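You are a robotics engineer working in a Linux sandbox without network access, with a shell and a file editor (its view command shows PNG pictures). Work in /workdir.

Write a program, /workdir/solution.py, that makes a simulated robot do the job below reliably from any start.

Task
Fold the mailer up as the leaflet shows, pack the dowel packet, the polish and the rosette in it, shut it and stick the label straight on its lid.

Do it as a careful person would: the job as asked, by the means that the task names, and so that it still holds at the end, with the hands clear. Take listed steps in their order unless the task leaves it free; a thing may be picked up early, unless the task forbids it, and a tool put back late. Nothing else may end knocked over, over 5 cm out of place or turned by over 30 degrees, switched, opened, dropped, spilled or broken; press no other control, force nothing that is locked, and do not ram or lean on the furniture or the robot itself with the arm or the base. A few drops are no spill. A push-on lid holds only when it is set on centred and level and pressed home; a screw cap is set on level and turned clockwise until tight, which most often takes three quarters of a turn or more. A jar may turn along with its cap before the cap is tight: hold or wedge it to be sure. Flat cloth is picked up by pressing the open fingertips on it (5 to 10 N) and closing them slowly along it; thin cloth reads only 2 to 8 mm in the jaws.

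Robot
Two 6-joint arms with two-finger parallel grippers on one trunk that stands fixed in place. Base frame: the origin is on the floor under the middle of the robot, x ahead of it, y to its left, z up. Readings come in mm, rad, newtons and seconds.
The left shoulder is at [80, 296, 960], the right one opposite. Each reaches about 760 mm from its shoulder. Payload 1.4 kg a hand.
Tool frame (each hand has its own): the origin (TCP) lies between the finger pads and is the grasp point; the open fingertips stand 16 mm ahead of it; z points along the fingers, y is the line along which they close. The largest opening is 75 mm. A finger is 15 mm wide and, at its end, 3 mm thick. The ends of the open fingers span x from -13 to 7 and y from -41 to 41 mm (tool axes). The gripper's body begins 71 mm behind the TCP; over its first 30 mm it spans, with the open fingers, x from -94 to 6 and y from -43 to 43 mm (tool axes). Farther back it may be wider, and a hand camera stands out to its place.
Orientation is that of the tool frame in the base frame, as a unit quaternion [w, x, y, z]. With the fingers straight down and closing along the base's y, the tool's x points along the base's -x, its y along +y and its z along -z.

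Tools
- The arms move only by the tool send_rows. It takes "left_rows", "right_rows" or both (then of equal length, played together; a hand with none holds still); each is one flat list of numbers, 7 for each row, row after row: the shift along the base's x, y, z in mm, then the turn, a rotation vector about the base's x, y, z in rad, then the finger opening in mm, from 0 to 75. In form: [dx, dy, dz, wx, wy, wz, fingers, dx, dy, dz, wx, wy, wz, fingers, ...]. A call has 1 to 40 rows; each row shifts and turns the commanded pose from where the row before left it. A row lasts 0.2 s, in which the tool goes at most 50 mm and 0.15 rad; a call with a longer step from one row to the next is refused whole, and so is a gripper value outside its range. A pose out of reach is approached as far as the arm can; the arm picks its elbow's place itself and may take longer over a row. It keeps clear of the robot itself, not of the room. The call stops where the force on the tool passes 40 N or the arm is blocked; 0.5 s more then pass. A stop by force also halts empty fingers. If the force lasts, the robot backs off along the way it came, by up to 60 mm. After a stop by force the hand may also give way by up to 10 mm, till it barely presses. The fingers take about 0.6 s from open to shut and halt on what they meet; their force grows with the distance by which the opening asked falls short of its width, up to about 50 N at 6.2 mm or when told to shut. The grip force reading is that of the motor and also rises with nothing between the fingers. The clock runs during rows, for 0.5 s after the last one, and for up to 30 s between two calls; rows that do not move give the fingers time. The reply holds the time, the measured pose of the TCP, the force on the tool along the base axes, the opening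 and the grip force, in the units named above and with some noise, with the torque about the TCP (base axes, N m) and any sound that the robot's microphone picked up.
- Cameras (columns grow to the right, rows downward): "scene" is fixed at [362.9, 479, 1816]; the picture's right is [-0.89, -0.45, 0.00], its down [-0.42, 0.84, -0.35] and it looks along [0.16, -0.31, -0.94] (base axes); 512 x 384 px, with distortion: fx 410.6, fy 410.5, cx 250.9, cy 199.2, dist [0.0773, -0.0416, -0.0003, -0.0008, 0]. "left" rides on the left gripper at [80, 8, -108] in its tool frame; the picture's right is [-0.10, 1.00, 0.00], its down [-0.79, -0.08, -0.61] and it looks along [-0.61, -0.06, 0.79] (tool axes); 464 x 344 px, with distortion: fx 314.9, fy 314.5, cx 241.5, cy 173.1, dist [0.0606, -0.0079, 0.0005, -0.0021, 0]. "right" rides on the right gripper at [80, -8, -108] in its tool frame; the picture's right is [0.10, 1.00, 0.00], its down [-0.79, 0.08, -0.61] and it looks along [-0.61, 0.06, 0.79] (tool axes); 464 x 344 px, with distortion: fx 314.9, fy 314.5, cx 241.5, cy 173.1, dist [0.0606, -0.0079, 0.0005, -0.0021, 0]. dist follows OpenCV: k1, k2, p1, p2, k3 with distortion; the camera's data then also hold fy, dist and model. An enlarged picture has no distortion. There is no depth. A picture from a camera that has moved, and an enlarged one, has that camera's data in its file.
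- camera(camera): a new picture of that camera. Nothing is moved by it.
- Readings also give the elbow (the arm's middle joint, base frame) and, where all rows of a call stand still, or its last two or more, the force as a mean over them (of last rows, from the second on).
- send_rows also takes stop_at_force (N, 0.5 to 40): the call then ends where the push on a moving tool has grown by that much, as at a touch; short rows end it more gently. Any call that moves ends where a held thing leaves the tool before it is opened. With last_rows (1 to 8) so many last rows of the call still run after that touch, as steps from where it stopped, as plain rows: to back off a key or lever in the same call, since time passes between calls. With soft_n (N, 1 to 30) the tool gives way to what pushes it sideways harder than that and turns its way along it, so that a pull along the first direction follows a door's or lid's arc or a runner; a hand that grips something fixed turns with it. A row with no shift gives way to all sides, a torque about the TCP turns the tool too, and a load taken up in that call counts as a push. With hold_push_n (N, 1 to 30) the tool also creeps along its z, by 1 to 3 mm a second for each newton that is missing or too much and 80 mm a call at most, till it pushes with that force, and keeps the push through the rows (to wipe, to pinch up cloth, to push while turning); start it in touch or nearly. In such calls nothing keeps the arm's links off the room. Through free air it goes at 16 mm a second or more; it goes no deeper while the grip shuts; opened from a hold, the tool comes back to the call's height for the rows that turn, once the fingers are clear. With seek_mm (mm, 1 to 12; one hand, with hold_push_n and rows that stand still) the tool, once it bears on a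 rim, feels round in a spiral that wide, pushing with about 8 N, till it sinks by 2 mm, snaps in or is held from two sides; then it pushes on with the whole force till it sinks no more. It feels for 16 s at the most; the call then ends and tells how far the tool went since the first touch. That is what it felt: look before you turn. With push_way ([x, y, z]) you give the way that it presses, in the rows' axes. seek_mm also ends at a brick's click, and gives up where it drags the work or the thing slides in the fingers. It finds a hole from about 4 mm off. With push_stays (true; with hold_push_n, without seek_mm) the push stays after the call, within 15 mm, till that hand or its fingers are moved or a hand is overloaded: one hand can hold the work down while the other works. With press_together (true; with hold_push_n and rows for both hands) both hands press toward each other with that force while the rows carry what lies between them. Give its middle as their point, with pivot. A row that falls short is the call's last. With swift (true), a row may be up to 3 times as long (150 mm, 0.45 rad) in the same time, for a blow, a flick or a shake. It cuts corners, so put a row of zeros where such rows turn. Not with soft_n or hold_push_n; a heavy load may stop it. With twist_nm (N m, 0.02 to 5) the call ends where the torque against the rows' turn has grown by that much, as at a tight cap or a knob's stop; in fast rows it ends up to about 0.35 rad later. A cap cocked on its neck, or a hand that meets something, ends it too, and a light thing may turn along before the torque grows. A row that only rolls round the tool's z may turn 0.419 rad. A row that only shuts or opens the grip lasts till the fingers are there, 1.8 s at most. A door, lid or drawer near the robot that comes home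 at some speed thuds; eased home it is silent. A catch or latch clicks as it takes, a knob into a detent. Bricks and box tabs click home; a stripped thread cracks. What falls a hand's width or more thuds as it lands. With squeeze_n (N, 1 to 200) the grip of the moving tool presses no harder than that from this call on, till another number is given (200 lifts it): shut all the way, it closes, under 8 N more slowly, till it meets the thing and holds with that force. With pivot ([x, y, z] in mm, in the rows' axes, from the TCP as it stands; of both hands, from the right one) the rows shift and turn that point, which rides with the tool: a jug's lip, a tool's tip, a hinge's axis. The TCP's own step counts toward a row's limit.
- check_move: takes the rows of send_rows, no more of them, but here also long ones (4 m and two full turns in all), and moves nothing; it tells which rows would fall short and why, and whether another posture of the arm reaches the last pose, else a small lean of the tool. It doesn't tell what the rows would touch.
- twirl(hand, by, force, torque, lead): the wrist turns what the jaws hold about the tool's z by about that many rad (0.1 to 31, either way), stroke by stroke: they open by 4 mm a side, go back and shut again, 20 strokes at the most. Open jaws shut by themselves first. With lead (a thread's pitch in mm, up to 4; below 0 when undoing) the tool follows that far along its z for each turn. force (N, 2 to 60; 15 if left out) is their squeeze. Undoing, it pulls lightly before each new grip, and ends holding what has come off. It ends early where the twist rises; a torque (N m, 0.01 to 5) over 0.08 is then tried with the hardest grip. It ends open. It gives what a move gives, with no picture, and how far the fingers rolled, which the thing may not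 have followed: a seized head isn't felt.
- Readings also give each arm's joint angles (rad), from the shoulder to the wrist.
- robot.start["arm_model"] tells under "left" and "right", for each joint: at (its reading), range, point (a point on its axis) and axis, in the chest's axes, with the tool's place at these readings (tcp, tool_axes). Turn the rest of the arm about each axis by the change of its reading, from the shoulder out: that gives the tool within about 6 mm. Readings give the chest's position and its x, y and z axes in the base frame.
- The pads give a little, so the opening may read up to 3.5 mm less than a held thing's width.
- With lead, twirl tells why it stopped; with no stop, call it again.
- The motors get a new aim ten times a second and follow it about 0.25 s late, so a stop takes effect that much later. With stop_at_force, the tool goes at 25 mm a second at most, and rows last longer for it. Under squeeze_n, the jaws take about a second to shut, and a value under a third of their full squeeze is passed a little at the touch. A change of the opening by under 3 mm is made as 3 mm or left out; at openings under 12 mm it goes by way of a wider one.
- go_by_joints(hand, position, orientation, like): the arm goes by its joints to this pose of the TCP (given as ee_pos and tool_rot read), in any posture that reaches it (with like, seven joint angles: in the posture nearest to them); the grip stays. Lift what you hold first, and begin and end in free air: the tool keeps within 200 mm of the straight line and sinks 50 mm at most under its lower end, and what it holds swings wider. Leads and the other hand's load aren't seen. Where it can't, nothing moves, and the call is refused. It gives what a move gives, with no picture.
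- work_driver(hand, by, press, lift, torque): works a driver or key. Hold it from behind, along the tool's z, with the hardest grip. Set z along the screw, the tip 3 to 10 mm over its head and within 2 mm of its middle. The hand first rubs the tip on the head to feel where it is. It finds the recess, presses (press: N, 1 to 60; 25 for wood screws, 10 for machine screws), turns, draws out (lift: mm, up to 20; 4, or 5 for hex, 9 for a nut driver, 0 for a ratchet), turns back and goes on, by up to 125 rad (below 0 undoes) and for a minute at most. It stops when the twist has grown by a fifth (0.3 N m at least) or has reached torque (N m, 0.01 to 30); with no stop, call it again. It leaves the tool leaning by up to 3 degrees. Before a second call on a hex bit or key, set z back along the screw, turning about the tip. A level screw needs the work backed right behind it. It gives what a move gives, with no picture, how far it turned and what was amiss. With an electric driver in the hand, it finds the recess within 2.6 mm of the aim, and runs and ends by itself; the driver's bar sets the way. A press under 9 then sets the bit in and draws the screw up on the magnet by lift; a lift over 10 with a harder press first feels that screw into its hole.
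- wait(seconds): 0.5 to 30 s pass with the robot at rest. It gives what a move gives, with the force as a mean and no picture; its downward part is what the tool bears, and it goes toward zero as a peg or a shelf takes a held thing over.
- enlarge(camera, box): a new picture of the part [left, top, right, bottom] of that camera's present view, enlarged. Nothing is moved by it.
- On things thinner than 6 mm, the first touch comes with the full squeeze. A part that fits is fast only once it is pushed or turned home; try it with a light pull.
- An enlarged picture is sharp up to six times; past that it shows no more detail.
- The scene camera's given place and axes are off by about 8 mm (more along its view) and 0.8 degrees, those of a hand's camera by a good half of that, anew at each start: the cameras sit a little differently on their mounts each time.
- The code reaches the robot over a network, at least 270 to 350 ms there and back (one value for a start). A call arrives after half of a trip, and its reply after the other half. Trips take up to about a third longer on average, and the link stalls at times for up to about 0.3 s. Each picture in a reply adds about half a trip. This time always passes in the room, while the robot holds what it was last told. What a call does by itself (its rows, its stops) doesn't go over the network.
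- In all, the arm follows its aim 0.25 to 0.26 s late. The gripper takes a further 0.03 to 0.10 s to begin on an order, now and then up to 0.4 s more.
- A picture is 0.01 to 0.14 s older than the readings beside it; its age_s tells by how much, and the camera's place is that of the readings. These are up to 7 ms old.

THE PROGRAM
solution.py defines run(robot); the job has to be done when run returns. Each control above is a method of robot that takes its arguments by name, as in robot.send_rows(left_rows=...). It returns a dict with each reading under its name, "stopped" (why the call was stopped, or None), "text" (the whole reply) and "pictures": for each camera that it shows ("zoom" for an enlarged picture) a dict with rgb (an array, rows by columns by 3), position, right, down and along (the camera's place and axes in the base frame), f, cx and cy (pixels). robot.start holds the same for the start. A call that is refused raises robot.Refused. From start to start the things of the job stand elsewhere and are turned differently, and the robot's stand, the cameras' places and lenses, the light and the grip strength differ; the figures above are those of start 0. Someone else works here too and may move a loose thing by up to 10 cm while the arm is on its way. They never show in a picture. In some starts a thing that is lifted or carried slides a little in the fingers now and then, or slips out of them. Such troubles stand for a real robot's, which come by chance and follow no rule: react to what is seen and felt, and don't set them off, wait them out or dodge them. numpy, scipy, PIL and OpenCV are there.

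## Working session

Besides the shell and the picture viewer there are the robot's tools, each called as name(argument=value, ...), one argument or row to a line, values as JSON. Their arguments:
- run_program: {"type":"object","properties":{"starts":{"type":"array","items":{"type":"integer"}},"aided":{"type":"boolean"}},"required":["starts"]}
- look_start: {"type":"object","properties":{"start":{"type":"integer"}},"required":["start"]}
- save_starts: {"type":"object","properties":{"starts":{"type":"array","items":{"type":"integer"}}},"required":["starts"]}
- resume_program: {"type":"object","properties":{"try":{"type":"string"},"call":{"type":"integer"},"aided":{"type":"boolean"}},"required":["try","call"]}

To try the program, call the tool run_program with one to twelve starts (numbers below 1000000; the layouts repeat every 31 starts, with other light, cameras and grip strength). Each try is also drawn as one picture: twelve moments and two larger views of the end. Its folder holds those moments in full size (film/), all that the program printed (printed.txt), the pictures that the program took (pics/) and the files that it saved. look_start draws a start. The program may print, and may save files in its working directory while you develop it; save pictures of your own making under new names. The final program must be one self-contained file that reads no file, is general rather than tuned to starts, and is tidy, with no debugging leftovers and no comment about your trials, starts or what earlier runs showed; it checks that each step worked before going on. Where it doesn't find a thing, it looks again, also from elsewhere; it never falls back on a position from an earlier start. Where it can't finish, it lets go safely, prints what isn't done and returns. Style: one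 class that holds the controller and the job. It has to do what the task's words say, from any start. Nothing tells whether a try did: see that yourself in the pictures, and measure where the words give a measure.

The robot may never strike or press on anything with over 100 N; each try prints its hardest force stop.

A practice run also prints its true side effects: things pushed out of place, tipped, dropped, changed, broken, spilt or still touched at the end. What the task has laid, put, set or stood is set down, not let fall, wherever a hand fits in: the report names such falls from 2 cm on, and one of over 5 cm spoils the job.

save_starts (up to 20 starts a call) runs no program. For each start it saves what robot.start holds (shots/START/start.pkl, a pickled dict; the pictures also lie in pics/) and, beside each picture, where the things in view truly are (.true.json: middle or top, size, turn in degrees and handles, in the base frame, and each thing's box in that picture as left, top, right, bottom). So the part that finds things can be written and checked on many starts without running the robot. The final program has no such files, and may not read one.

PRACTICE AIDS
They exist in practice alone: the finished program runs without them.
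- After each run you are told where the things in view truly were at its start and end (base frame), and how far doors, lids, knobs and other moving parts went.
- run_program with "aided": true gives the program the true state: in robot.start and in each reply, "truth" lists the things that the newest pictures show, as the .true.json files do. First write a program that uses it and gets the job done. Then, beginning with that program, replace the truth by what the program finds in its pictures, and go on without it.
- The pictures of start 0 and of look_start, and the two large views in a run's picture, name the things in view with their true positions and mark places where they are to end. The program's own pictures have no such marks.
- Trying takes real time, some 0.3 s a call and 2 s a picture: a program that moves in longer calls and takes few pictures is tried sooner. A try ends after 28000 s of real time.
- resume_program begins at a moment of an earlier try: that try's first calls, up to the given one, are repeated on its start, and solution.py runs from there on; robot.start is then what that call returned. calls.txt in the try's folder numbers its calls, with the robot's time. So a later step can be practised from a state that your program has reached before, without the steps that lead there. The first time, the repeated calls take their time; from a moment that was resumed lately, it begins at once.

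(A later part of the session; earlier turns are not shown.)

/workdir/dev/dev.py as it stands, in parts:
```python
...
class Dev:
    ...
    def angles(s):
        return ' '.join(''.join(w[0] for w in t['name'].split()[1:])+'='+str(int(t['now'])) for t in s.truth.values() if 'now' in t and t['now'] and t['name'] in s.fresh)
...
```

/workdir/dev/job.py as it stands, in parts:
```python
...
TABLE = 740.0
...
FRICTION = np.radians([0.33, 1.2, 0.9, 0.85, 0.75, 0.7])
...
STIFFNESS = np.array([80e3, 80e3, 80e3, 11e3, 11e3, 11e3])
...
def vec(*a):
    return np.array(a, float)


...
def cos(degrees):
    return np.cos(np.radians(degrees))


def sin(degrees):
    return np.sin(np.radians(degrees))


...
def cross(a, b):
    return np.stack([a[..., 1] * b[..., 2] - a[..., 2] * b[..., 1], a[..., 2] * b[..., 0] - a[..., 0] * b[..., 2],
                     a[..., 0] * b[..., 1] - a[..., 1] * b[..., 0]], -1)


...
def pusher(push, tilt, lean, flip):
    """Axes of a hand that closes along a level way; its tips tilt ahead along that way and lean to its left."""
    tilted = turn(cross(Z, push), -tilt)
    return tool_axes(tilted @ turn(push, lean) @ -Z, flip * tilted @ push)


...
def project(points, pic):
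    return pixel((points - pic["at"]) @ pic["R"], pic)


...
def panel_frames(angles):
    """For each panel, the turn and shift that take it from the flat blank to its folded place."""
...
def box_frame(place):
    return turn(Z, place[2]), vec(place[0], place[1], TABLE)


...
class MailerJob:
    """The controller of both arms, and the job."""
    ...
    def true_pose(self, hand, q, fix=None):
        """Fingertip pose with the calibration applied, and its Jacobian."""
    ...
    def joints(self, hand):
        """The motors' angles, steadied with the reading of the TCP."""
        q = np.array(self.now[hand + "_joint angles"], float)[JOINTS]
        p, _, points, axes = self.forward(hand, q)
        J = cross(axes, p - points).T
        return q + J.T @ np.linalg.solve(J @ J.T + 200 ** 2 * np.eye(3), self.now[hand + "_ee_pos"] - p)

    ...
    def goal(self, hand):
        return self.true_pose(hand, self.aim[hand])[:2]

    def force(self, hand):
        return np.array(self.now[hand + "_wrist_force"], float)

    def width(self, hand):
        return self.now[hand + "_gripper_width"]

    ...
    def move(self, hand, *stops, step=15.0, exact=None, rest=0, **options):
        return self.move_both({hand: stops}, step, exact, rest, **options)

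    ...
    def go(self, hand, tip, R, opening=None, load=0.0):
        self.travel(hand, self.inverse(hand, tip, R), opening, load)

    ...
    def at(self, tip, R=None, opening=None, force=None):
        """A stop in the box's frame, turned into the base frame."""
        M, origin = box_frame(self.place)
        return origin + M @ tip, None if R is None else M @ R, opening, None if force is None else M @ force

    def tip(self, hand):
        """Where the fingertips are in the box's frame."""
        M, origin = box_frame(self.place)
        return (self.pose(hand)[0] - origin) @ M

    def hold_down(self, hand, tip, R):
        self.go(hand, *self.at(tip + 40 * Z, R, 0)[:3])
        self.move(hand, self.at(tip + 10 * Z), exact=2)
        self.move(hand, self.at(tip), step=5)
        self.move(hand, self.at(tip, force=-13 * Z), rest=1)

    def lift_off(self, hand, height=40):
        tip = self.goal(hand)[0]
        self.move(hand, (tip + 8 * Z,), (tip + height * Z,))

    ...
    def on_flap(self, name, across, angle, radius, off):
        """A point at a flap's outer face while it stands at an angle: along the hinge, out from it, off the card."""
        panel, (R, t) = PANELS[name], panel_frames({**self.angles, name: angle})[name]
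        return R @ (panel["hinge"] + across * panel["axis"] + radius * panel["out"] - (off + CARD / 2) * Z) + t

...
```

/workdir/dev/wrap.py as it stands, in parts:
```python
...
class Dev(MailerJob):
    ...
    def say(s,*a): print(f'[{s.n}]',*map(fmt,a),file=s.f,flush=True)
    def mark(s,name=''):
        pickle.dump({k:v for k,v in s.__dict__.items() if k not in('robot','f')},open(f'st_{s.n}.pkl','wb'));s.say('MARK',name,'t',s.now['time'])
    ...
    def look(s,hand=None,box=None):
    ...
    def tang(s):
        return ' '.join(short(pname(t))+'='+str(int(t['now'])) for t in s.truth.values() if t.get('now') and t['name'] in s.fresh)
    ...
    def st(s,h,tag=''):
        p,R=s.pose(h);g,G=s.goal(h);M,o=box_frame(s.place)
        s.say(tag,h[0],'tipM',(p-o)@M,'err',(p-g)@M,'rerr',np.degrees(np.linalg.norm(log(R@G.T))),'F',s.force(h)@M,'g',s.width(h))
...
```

View /workdir/pics/a.png

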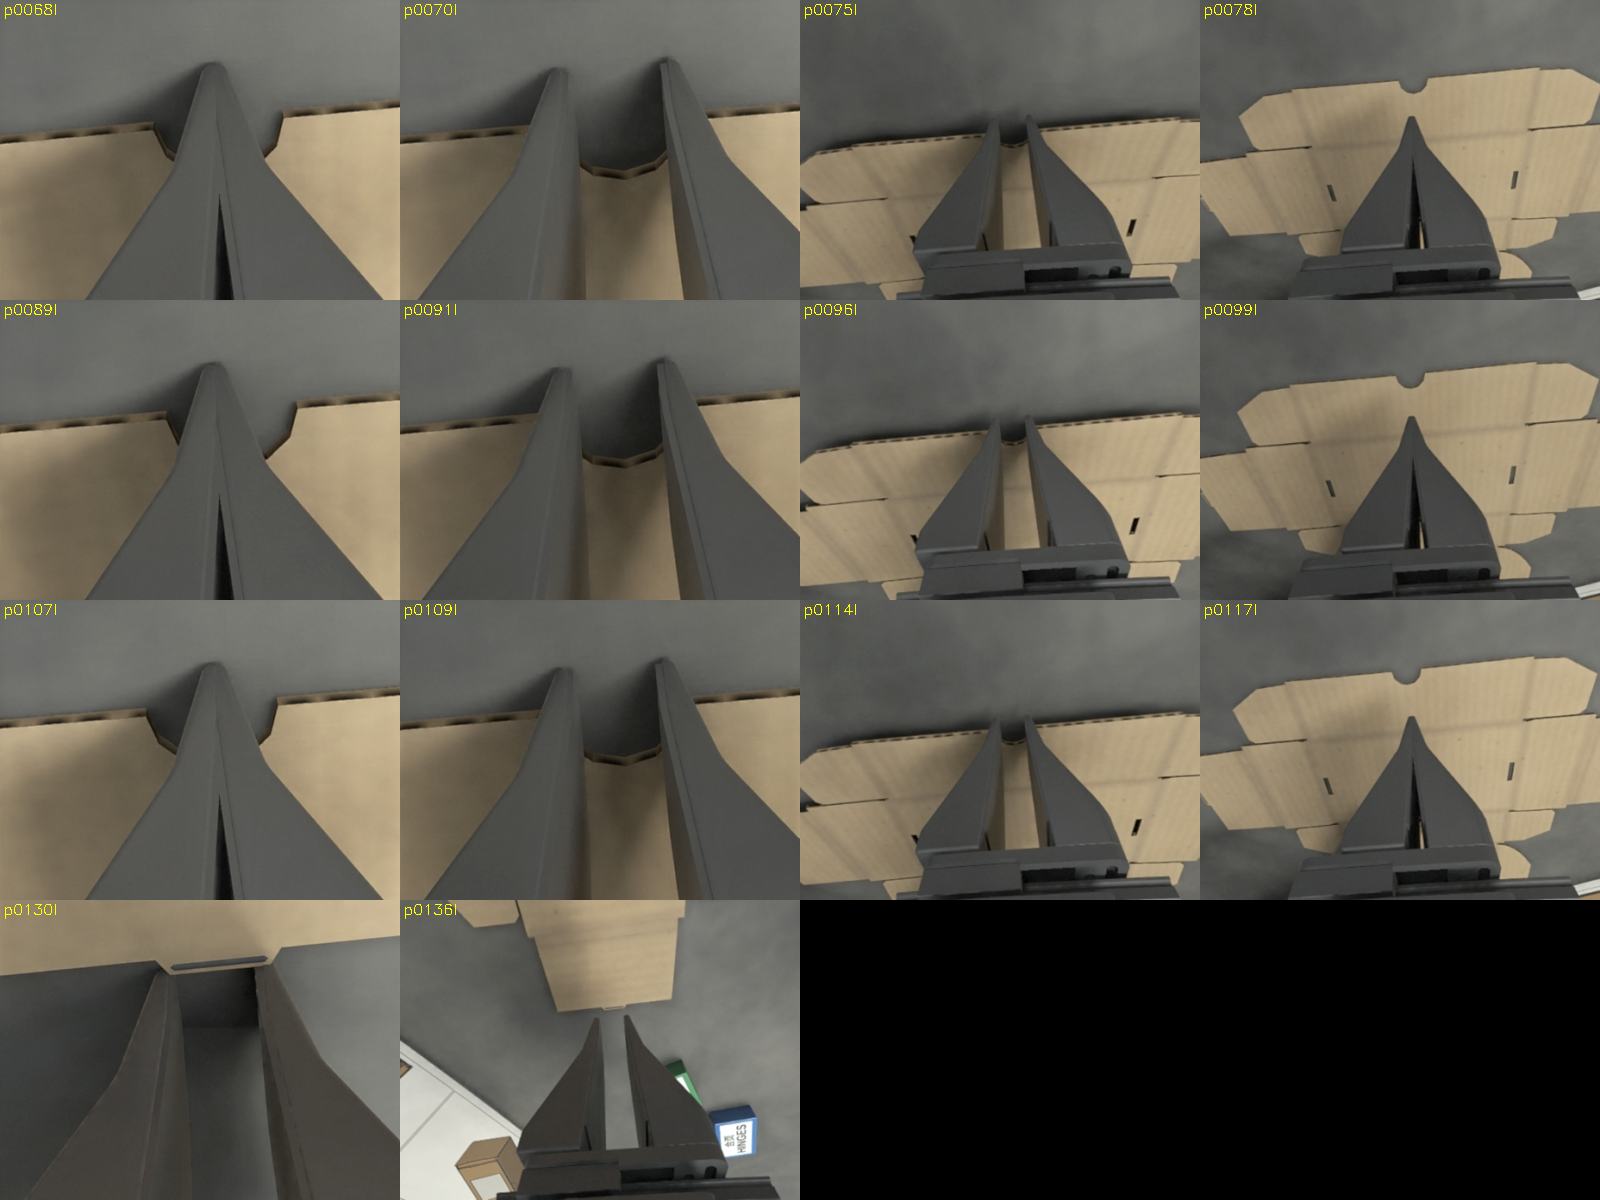

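```bash
cd /workdir; cat > dev/exp.py <<'E'
from wrap import *
def touch(b,h,p,R,op):
    b.go(h,*b.at(p+40*Z,R,op)[:3]);b.move(h,b.at(p+8*Z),step=6,exact=.6)
    for z in (3,1,-.5,-2,-3.5,-5,-7):
        b.move(h,b.at(p+z*Z),step=3,rest=1)
        if b.force(h)[2]>3.: break
    z=b.tip(h)[2];b.move(h,b.at(p+(z-1)*Z));b.st(h,'touch');return z
def load(b,h):
    J=b.true_pose(h,b.joints(h))[2][:3];t=STIFFNESS*(b.command[h]-b.joints(h)-b.way[h]*FRICTION);w=1/(STIFFNESS*FRICTION)
    return np.linalg.lstsq(J.T*w[:,None],t*w,rcond=None)[0]@box_frame(b.place)[0]
E
cat > solution.py <<'E'
import sys; sys.path.insert(0,'/workdir/dev')
from exp import *
def run(robot):
    b=Dev(robot,('026',55));h='left';M=box_frame(b.place)[0];name='front wall'
    R=M.T@b.goal('right')[1];b.say('holder z',R[:,2]*100)
    b.lift_off('right');b.hold_down('right',vec(55,-5,3),R);b.move('right',b.at(vec(55,-5,3),force=-25*Z),rest=1);b.st('right')
    p=vec(0,-103.8-7+6,0);R=pusher(X,0,-3,-1)
    z=touch(b,h,p,R,0)
    b.move(h,b.at(p+(z-1)*Z,opening=10),b.at(p+(z-1)*Z,opening=14),b.at(p+(z-1)*Z,opening=18),rest=3);b.st(h,'spread')
    for a in (8,16,24,32,40,32,24,16):
        b.move(h,b.at(p+vec(0,47*(1-cos(a)),z+47*sin(a)),force=min(a/5,2+a/12)*vec(0,sin(a),cos(a))),step=4,rest=1);b.look(h);b.say(a,b.tip(h),'load',load(b,h),'F',b.force(h)@M,b.width(h),b.tang())
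    b.move(h,b.at(p+vec(0,2,z+13)),step=4)
    b.move(h,(None,None,0),rest=2);b.lift_off(h);b.look(h);b.say('rest',b.tang());b.mark()
E
```

```text
(no output)
```

resume_program(
  try="026_start20",
  call=55,
  aided=true,
)

```text
start 20: the program ran to its end; ended at 214 s after 37 calls; force stops 0; side effects: sp mailer is still touched; picture: runs/034_start20/film.png
truly, at the start (base frame, mm): mailer middle [453.0, 93.0, 741.0], turned -108.0 degrees; dowel packet middle [427.0, -198.0, 750.0], turned 113.0 degrees; mailer inside top [456.0, 92.0, 743.0], turned -108.0 degrees; polish middle [323.0, -365.0, 749.0], turned -75.0 degrees; rosette middle [418.0, -281.0, 749.0], turned 3.0 degrees; label middle [587.0, -159.0, 815.0], turned -59.0 degrees; mailer right front ear middle [346.0, 10.0, 741.0], turned to -0.0 degrees (shut 90.0, open 0.0); mailer front wall middle [378.0, 117.0, 741.0], turned to 0.0 degrees (shut 90.0, open 0.0); mailer right outer wall middle [416.0, -21.0, 741.0], turned to -0.0 degrees (shut 90.0, open 0.0); mailer right wall top middle [407.0, -49.0, 741.0], turned to -0.0 degrees (shut 90.0, open 0.0); mailer right inner wall middle [398.0, -77.0, 741.0], turned to 0.0 degrees (shut 90.0, open 0.0); mailer left front ear middle [413.0, 224.0, 741.0], turned to -0.0 degrees (shut 90.0, open 0.0); mailer right back ear middle [492.0, -37.0, 741.0], turned to 0.0 degrees (shut 90.0, open 0.0); mailer back wall middle [527.0, 70.0, 741.0], turned to -0.0 degrees (shut 90.0, open 0.0); mailer left outer wall middle [489.0, 208.0, 741.0], turned to -0.0 degrees (shut 90.0, open 0.0); label feeder middle [624.0, -137.0, 777.0], turned -59.0 degrees
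truly, at the end (base frame, mm): mailer middle [453.0, 93.0, 741.0], turned -108.0 degrees; dowel packet middle [427.0, -198.0, 750.0], turned 113.0 degrees; label middle [587.0, -159.0, 815.0], turned -59.0 degrees; mailer right outer wall middle [416.0, -21.0, 741.0], turned to 0.0 degrees (shut 90.0, open 0.0); mailer front wall middle [378.0, 117.0, 742.0], turned to 0.0 degrees (shut 90.0, open 0.0); mailer right wall top middle [407.0, -49.0, 742.0], turned to -0.0 degrees (shut 90.0, open 0.0); mailer right front ear middle [346.0, 10.0, 742.0], turned to 0.0 degrees (shut 90.0, open 0.0); mailer right back ear middle [492.0, -37.0, 742.0], turned to 0.0 degrees (shut 90.0, open 0.0); mailer back wall middle [527.0, 70.0, 742.0], turned to 0.0 degrees (shut 90.0, open 0.0); mailer right inner wall middle [398.0, -77.0, 742.0], turned to -0.0 degrees (shut 90.0, open 0.0); mailer left front ear middle [413.0, 224.0, 742.0], turned to 0.0 degrees (shut 90.0, open 0.0); mailer right lid wing middle [570.0, -50.0, 742.0], turned to 0.0 degrees (shut 90.0, open 0.0); mailer lid middle [600.0, 47.0, 742.0], turned to -0.0 degrees (shut 90.0, open 0.0); mailer left outer wall middle [489.0, 208.0, 742.0], turned to 0.0 degrees (shut 90.0, open 0.0); mailer left wall top middle [498.0, 236.0, 742.0], turned to -0.0 degrees (shut 90.0, open 0.0); mailer left back ear middle [560.0, 177.0, 742.0], turned to 0.0 degrees (shut 90.0, open 0.0)
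truly, parts that move: mailer right front ear turns from 90 (shut) to 0 (open) degrees: -0 at the start, -0 to -0 on the way, 0 at the end; mailer front wall turns from 90 (shut) to 0 (open) degrees: 0 at the start, 0 to 6.1 on the way, 0 at the end; mailer right outer wall turns from 90 (shut) to 0 (open) degrees: -0 at the start, -0 to -0 on the way, 0 at the end; mailer right wall top turns from 90 (shut) to 0 (open) degrees: -0 at the start, -0 to -0 on the way, -0 at the end; mailer right inner wall turns from 90 (shut) to 0 (open) degrees: 0 at the start, 0 to 0 on the way, -0 at the end; mailer left front ear turns from 90 (shut) to 0 (open) degrees: -0 at the start, -0 to -0 on the way, 0 at the end; mailer right back ear turns from 90 (shut) to 0 (open) degrees: 0 at the start, 0 to 0 on the way, 0 at the end; mailer back wall turns from 90 (shut) to 0 (open) degrees: -0 at the start, -0 to -0 on the way, 0 at the end
```

```bash
cd /workdir; cat $(ls -d runs/* | tail -1)/log.txt
```

```text
[55] holder z [-45.6, -31.7, -83.2]
[61]  r tipM [59.9, -9.8, -7.0] err [4.9, -4.8, -10.0] rerr 1.6 F [-1.4, 1.0, 27.4] g 0.0
[71] touch l tipM [0.6, -104.8, -0.0] err [0.6, 0.0, 1.0] rerr 0.1 F [-0.4, -2.1, 0.9] g 0.0
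[72] spread l tipM [-0.0, -106.5, 0.5] err [-0.0, -1.7, 1.5] rerr 0.5 F [1.0, -1.8, 0.5] g 13.6
[74] 8 [-0.4, -106.8, 2.2] load [-0.1, 0.6, 4.5] F [-0.0, 1.0, -4.0] 13.9 fw=1
[76] 16 [-0.9, -106.2, 6.5] load [-0.2, 1.3, 7.1] F [-0.6, -0.2, -6.5] 13.9 fw=6
[78] 24 [1.0, -104.8, 17.6] load [0.0, 1.9, 5.7] F [-0.3, -1.1, -1.2] 17.4 
[80] 32 [2.6, -81.3, 34.3] load [0.1, 0.4, 0.4] F [-0.6, -0.8, -0.9] 17.4 
[82] 40 [3.6, -69.9, 40.6] load [-0.0, 0.3, 0.0] F [-1.0, -3.2, -0.2] 17.4 
[84] 32 [2.3, -77.4, 35.8] load [0.4, -0.0, -0.5] F [0.3, 0.2, 0.2] 17.4 
[86] 24 [2.1, -88.6, 28.1] load [-0.6, 0.2, -0.0] F [-0.3, 0.5, 0.9] 17.4 
[88] 16 [0.8, -94.4, 21.6] load [-0.3, -0.1, -0.6] F [1.3, 0.3, 0.9] 17.4 
[92] rest 
[92] MARK  t 213.8
```

```bash
cd /workdir; cat >> dev/exp.py <<'E'
def normal(b,name,a): return panel_frames({**b.angles,name:a})[name][0][:,2]
def spot(b,name,across,a,r,tilt):
    L=PANELS[name]['length'];rel=90-tilt-a+8
    return b.on_flap(name,across,a,r,2.5+(L-r)*np.tan(np.radians(np.clip(rel,0,60))))
def swing(b,h,name,across,r,angles,tilt,F,lean=0,flip=-1,slope=0,pics=()):
    M=box_frame(b.place)[0];push=-PANELS[name]['out'];last=angles[0]
    for a in angles:
        t=tilt(a);n=normal(b,name,a);p=spot(b,name,across,a,r,t);F=max(0,F+slope*(a-last));last=a
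        rep=b.move(h,b.at(p,pusher(push,t,lean,flip),force=F*n),step=5,rest=1)
        e=p-b.tip(h);J=b.true_pose(h,b.aim[h])[2][:3].T@M@n;c=J@(J/STIFFNESS)
        if a in pics: b.look(h)
        b.say(a,'F',F,'en',e@n,'er',e@cross(n,PANELS[name]['axis']),'c',c,'load',load(b,h),'read',-b.force(h)@M,b.tang() if a in pics else '')
        if rep['stopped']: break
        F+=.8*(e@n)/c
    return F
E
cat > solution.py <<'E'
import sys; sys.path.insert(0,'/workdir/dev')
from exp import *
def run(robot):
    b=Dev(robot,('032',92));h='left';M=box_frame(b.place)[0];name='left front ear'
    p=vec(-143,-72,0);R=pusher(X,30,0,-1)
    b.move(h,b.at(p+20*Z,R),exact=1);b.move(h,b.at(p+2*Z),step=4,exact=1);b.move(h,b.at(p+12*X+1*Z),step=3,rest=1);b.st(h)
    ac=(vec(0,-72,0)-PANELS[name]['hinge'])@PANELS[name]['axis']
    tilt=lambda a:np.interp(a,(30,90,150),(30,25,5))
    A=[20,30,40,50,60,70,80,90,80,70,60,70,80,90,100,110,120,130,140,150,160,170,160,150,140,130,120,110,100]
    swing(b,h,name,ac,36,A,tilt,1,slope=.04,pics=(30,60,90,120,150,170))
    b.move(h,b.at(spot(b,name,ac,70,36,20)),step=6);b.look(h);b.say(b.tang());b.mark()
E
```

```text
(no output)
```

resume_program(
  try="032_start20",
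  call=92,
  aided=true,
)

```text
start 20: the program ran to its end; ended at 284 s after 48 calls; force stops 0; side effects: sp mailer is still touched; picture: runs/035_start20/film.png
truly, at the start (base frame, mm): mailer middle [453.0, 93.0, 741.0], turned -108.0 degrees; dowel packet middle [427.0, -198.0, 750.0], turned 113.0 degrees; mailer inside top [456.0, 92.0, 743.0], turned -108.0 degrees; polish middle [323.0, -365.0, 749.0], turned -75.0 degrees; rosette middle [418.0, -281.0, 749.0], turned 3.0 degrees; label middle [587.0, -159.0, 815.0], turned -59.0 degrees; mailer right front ear middle [346.0, 10.0, 741.0], turned to -0.0 degrees (shut 90.0, open 0.0); mailer front wall middle [378.0, 117.0, 741.0], turned to 0.0 degrees (shut 90.0, open 0.0); mailer right outer wall middle [416.0, -21.0, 741.0], turned to -0.0 degrees (shut 90.0, open 0.0); mailer right wall top middle [407.0, -49.0, 741.0], turned to -0.0 degrees (shut 90.0, open 0.0); mailer right inner wall middle [398.0, -77.0, 741.0], turned to 0.0 degrees (shut 90.0, open 0.0); mailer left front ear middle [413.0, 224.0, 741.0], turned to -0.0 degrees (shut 90.0, open 0.0); mailer right back ear middle [492.0, -37.0, 741.0], turned to 0.0 degrees (shut 90.0, open 0.0); mailer back wall middle [527.0, 70.0, 741.0], turned to -0.0 degrees (shut 90.0, open 0.0); mailer left outer wall middle [489.0, 208.0, 741.0], turned to -0.0 degrees (shut 90.0, open 0.0); label feeder middle [624.0, -137.0, 777.0], turned -59.0 degrees
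truly, at the end (base frame, mm): mailer middle [452.0, 93.0, 741.0], turned -107.0 degrees; dowel packet middle [427.0, -198.0, 750.0], turned 113.0 degrees; mailer inside top [456.0, 92.0, 743.0], turned -107.0 degrees; label middle [587.0, -159.0, 815.0], turned -59.0 degrees; mailer left front ear middle [405.0, 200.0, 764.0], turned to 94.2 degrees (shut 90.0, open 0.0); mailer right back ear middle [491.0, -37.0, 742.0], turned to 0.0 degrees (shut 90.0, open 0.0); mailer right outer wall middle [416.0, -21.0, 742.0], turned to 0.0 degrees (shut 90.0, open 0.0); mailer back wall middle [526.0, 70.0, 741.0], turned to 0.0 degrees (shut 90.0, open 0.0); mailer left outer wall middle [487.0, 208.0, 742.0], turned to 0.1 degrees (shut 90.0, open 0.0); mailer left wall top middle [496.0, 236.0, 742.0], turned to -0.2 degrees (shut 90.0, open 0.0); mailer right wall top middle [407.0, -50.0, 742.0], turned to -0.0 degrees (shut 90.0, open 0.0); mailer left inner wall middle [505.0, 264.0, 742.0], turned to -0.0 degrees (shut 90.0, open 0.0); mailer front wall middle [377.0, 116.0, 742.0], turned to 0.2 degrees (shut 90.0, open 0.0); mailer right inner wall middle [399.0, -77.0, 742.0], turned to -0.0 degrees (shut 90.0, open 0.0); mailer right lid wing middle [570.0, -49.0, 742.0], turned to 0.0 degrees (shut 90.0, open 0.0); mailer right front ear middle [345.0, 9.0, 742.0], turned to 0.0 degrees (shut 90.0, open 0.0)
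truly, parts that move: mailer right front ear turns from 90 (shut) to 0 (open) degrees: -0 at the start, -0 to -0 on the way, 0 at the end; mailer front wall turns from 90 (shut) to 0 (open) degrees: 0 at the start, 0 to 0.4 on the way, 0.2 at the end; mailer right outer wall turns from 90 (shut) to 0 (open) degrees: -0 at the start, -0 to -0 on the way, 0 at the end; mailer right wall top turns from 90 (shut) to 0 (open) degrees: -0 at the start, -0 to -0 on the way, -0 at the end; mailer right inner wall turns from 90 (shut) to 0 (open) degrees: 0 at the start, 0 to 0 on the way, -0 at the end; mailer left front ear turns from 90 (shut) to 0 (open) degrees: -0 at the start, -0 to 165.4 on the way, 94.2 at the end; mailer right back ear turns from 90 (shut) to 0 (open) degrees: 0 at the start, 0 to 0 on the way, 0 at the end; mailer back wall turns from 90 (shut) to 0 (open) degrees: -0 at the start, -0 to -0 on the way, 0 at the end
```

```bash
cd /workdir; cat $(ls -d runs/* | tail -1)/log.txt
```

```text
[99]  l tipM [-132.5, -72.9, 2.2] err [-1.5, -0.9, 1.2] rerr 0.4 F [-2.4, 2.2, -0.5] g 0.0
[100] 20 F 1.0 en -2.3 er -4.6 c 3.9 load [1.3, 0.3, 0.8] read [3.9, -1.1, 1.1] 
[102] 30 F 0.9 en 0.4 er -3.8 c 4.4 load [1.2, 0.5, 1.0] read [2.3, -0.2, 1.8] lfe=23 low=0 lwt=0
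[103] 40 F 1.4 en -0.6 er -3.0 c 4.8 load [1.2, -0.1, 0.7] read [2.9, -1.2, 2.2] 
[104] 50 F 1.7 en -1.5 er -2.8 c 5.1 load [1.3, -0.0, 0.8] read [1.9, -1.7, 1.1] 
[106] 60 F 1.8 en -4.5 er -2.8 c 5.2 load [0.9, -0.1, 0.5] read [1.6, -2.4, 0.5] fw=0 lfe=61 low=0 lwt=0
[107] 70 F 1.5 en -3.8 er -2.5 c 5.2 load [0.7, 0.2, -0.1] read [1.2, -2.4, 1.0] 
[108] 80 F 1.4 en -1.9 er -2.5 c 5.0 load [0.7, 0.3, 0.2] read [2.2, -2.0, -0.9] 
[110] 90 F 1.5 en -2.5 er -1.8 c 4.7 load [0.4, 0.0, 0.8] read [2.2, -1.2, 0.2] fw=0 lfe=88 low=0 lwt=0
[111] 80 F 0.6 en 0.1 er 1.7 c 5.0 load [0.7, 0.2, 0.6] read [0.1, 1.9, 0.7] 
[112] 70 F 0.3 en 1.5 er 1.6 c 5.2 load [0.6, 0.2, 0.1] read [-0.8, 2.6, -0.6] 
[114] 60 F 0.1 en 0.9 er 1.3 c 5.2 load [0.1, 0.4, 0.9] read [-1.5, 1.8, -0.9] fw=0 lfe=56 low=0 lwt=0
[115] 70 F 0.6 en -2.7 er -1.8 c 5.2 load [-0.3, -0.1, 1.1] read [1.3, -1.8, 1.2] 
[116] 80 F 0.6 en -0.3 er -1.5 c 5.0 load [0.2, -0.2, 0.8] read [0.8, -2.1, 0.6] 
[118] 90 F 1.0 en -1.0 er -1.2 c 4.7 load [0.0, -0.1, 1.7] read [1.4, -2.5, 0.0] fw=0 lfe=86 low=0 lwt=0
[119] 100 F 1.2 en -2.3 er -1.6 c 4.4 load [-0.1, -0.1, 2.0] read [1.3, -1.8, 0.7] 
[120] 110 F 1.2 en -0.8 er -1.9 c 4.0 load [0.3, -0.3, 0.8] read [1.7, -3.0, 0.5] 
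[122] 120 F 1.4 en -1.5 er -2.5 c 3.6 load [0.2, -0.1, 0.5] read [1.4, -2.6, -0.3] fw=0 lfe=118 low=0 lwt=0
[123] 130 F 1.5 en -0.2 er -2.2 c 3.2 load [0.4, 0.1, 0.3] read [1.3, -2.2, -0.5] 
[124] 140 F 1.9 en -0.9 er -2.5 c 2.9 load [0.2, -0.0, 0.9] read [0.8, -2.2, 0.1] 
[126] 150 F 2.0 en -4.8 er -1.3 c 2.5 load [-0.0, -0.3, -0.2] read [0.6, -0.0, -1.8] fw=0 lfe=154 low=0 lwt=0
[127] 160 F 0.9 en -2.5 er -2.5 c 2.2 load [0.6, -0.1, 0.4] read [-0.3, -0.1, -2.2] 
[129] 170 F 0.4 en 0.6 er -1.9 c 2.1 load [0.3, -0.1, -0.7] read [0.2, -0.3, -1.6] fw=0 lfe=165 low=0 lwt=0
[130] 160 F 0.2 en 1.1 er -4.4 c 2.2 load [-0.0, 0.5, 0.8] read [-0.5, -0.5, 0.5] 
[132] 150 F 0.2 en 1.3 er -3.0 c 2.5 load [0.3, 0.3, 0.7] read [-0.8, -0.2, 0.2] fw=0 lfe=143 low=0 lwt=0
[133] 140 F 0.2 en 2.3 er 0.4 c 2.9 load [0.6, 0.5, 0.4] read [0.4, 0.0, 2.3] 
[134] 130 F 0.5 en -0.6 er 0.9 c 3.2 load [0.5, 0.2, -0.4] read [-0.3, 2.3, -0.6] 
[136] 120 F 0 en 0.2 er 1.2 c 3.6 load [0.3, 0.4, 0.1] read [-0.4, 2.7, -1.1] fw=0 lfe=115 low=0 lwt=0
[137] 110 F 0 en 0.2 er 2.6 c 4.0 load [0.2, 0.5, 1.4] read [-0.3, 2.5, -0.8] 
[138] 100 F 0 en -0.3 er 2.8 c 4.4 load [-0.1, 0.4, 1.3] read [-0.9, 0.8, -0.4] 
[140] fw=0 lfe=94 low=0 lwt=0
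[140] MARK  t 283.7
```

```bash
cd /workdir; cat > dev/off.py <<'E'
from wrap import *
class Fake:
    class Refused(Exception): pass
    def __init__(s,i): s.start=pickle.load(open(f'/workdir/shots/{i}/start.pkl','rb'))
    def camera(s,camera): return dict(pictures={camera:dict(s.start['pictures'][camera])})
    def enlarge(s,camera,box):
        p=dict(s.start['pictures'][camera]);p['rgb']=p['rgb'];return dict(pictures={'zoom':p})
def fake(i):
    b=MailerJob(Fake(i));T=json.load(open(glob.glob(f'/workdir/shots/{i}/pics/*scene*.true.json')[0]))
    return b,{t['name']:t for t in (T if isinstance(T,list) else T['things'])}
def sheet(ims,n,name='a'):
    ims=list(ims)
    while len(ims)%n: ims.append(ims[0]*0)
    cv2.imwrite(f'/workdir/pics/{name}.png',np.vstack([np.hstack(ims[i:i+n]) for i in range(0,len(ims),n)]))
E
cat > /tmp/t.py <<'E'
import sys; sys.path.insert(0,'/workdir/dev')
from off import *
ims=[]
for i in range(31):
    b,T=fake(i);pic=b.look()
    g=np.stack(np.meshgrid(np.arange(1100,100,-4.),np.arange(700,-600,-4.),[TABLE],indexing='ij'),-1)[:,:,0]
    uv=project(g,pic).astype(np.float32);im=cv2.remap(pic['rgb'],uv[...,0],uv[...,1],cv2.INTER_LINEAR)[...,::-1]
    im=(255*(im/255.)**.7).astype(np.uint8)
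    for x in (200,300,400): im[(1100-x)//4,::8]=(0,255,0)
    cv2.putText(im,str(i),(3,16),0,.6,(0,255,255),2);ims.append(im)
sheet(ims,6)
E
python3 /tmp/t.py
```

```text
(no output)
```

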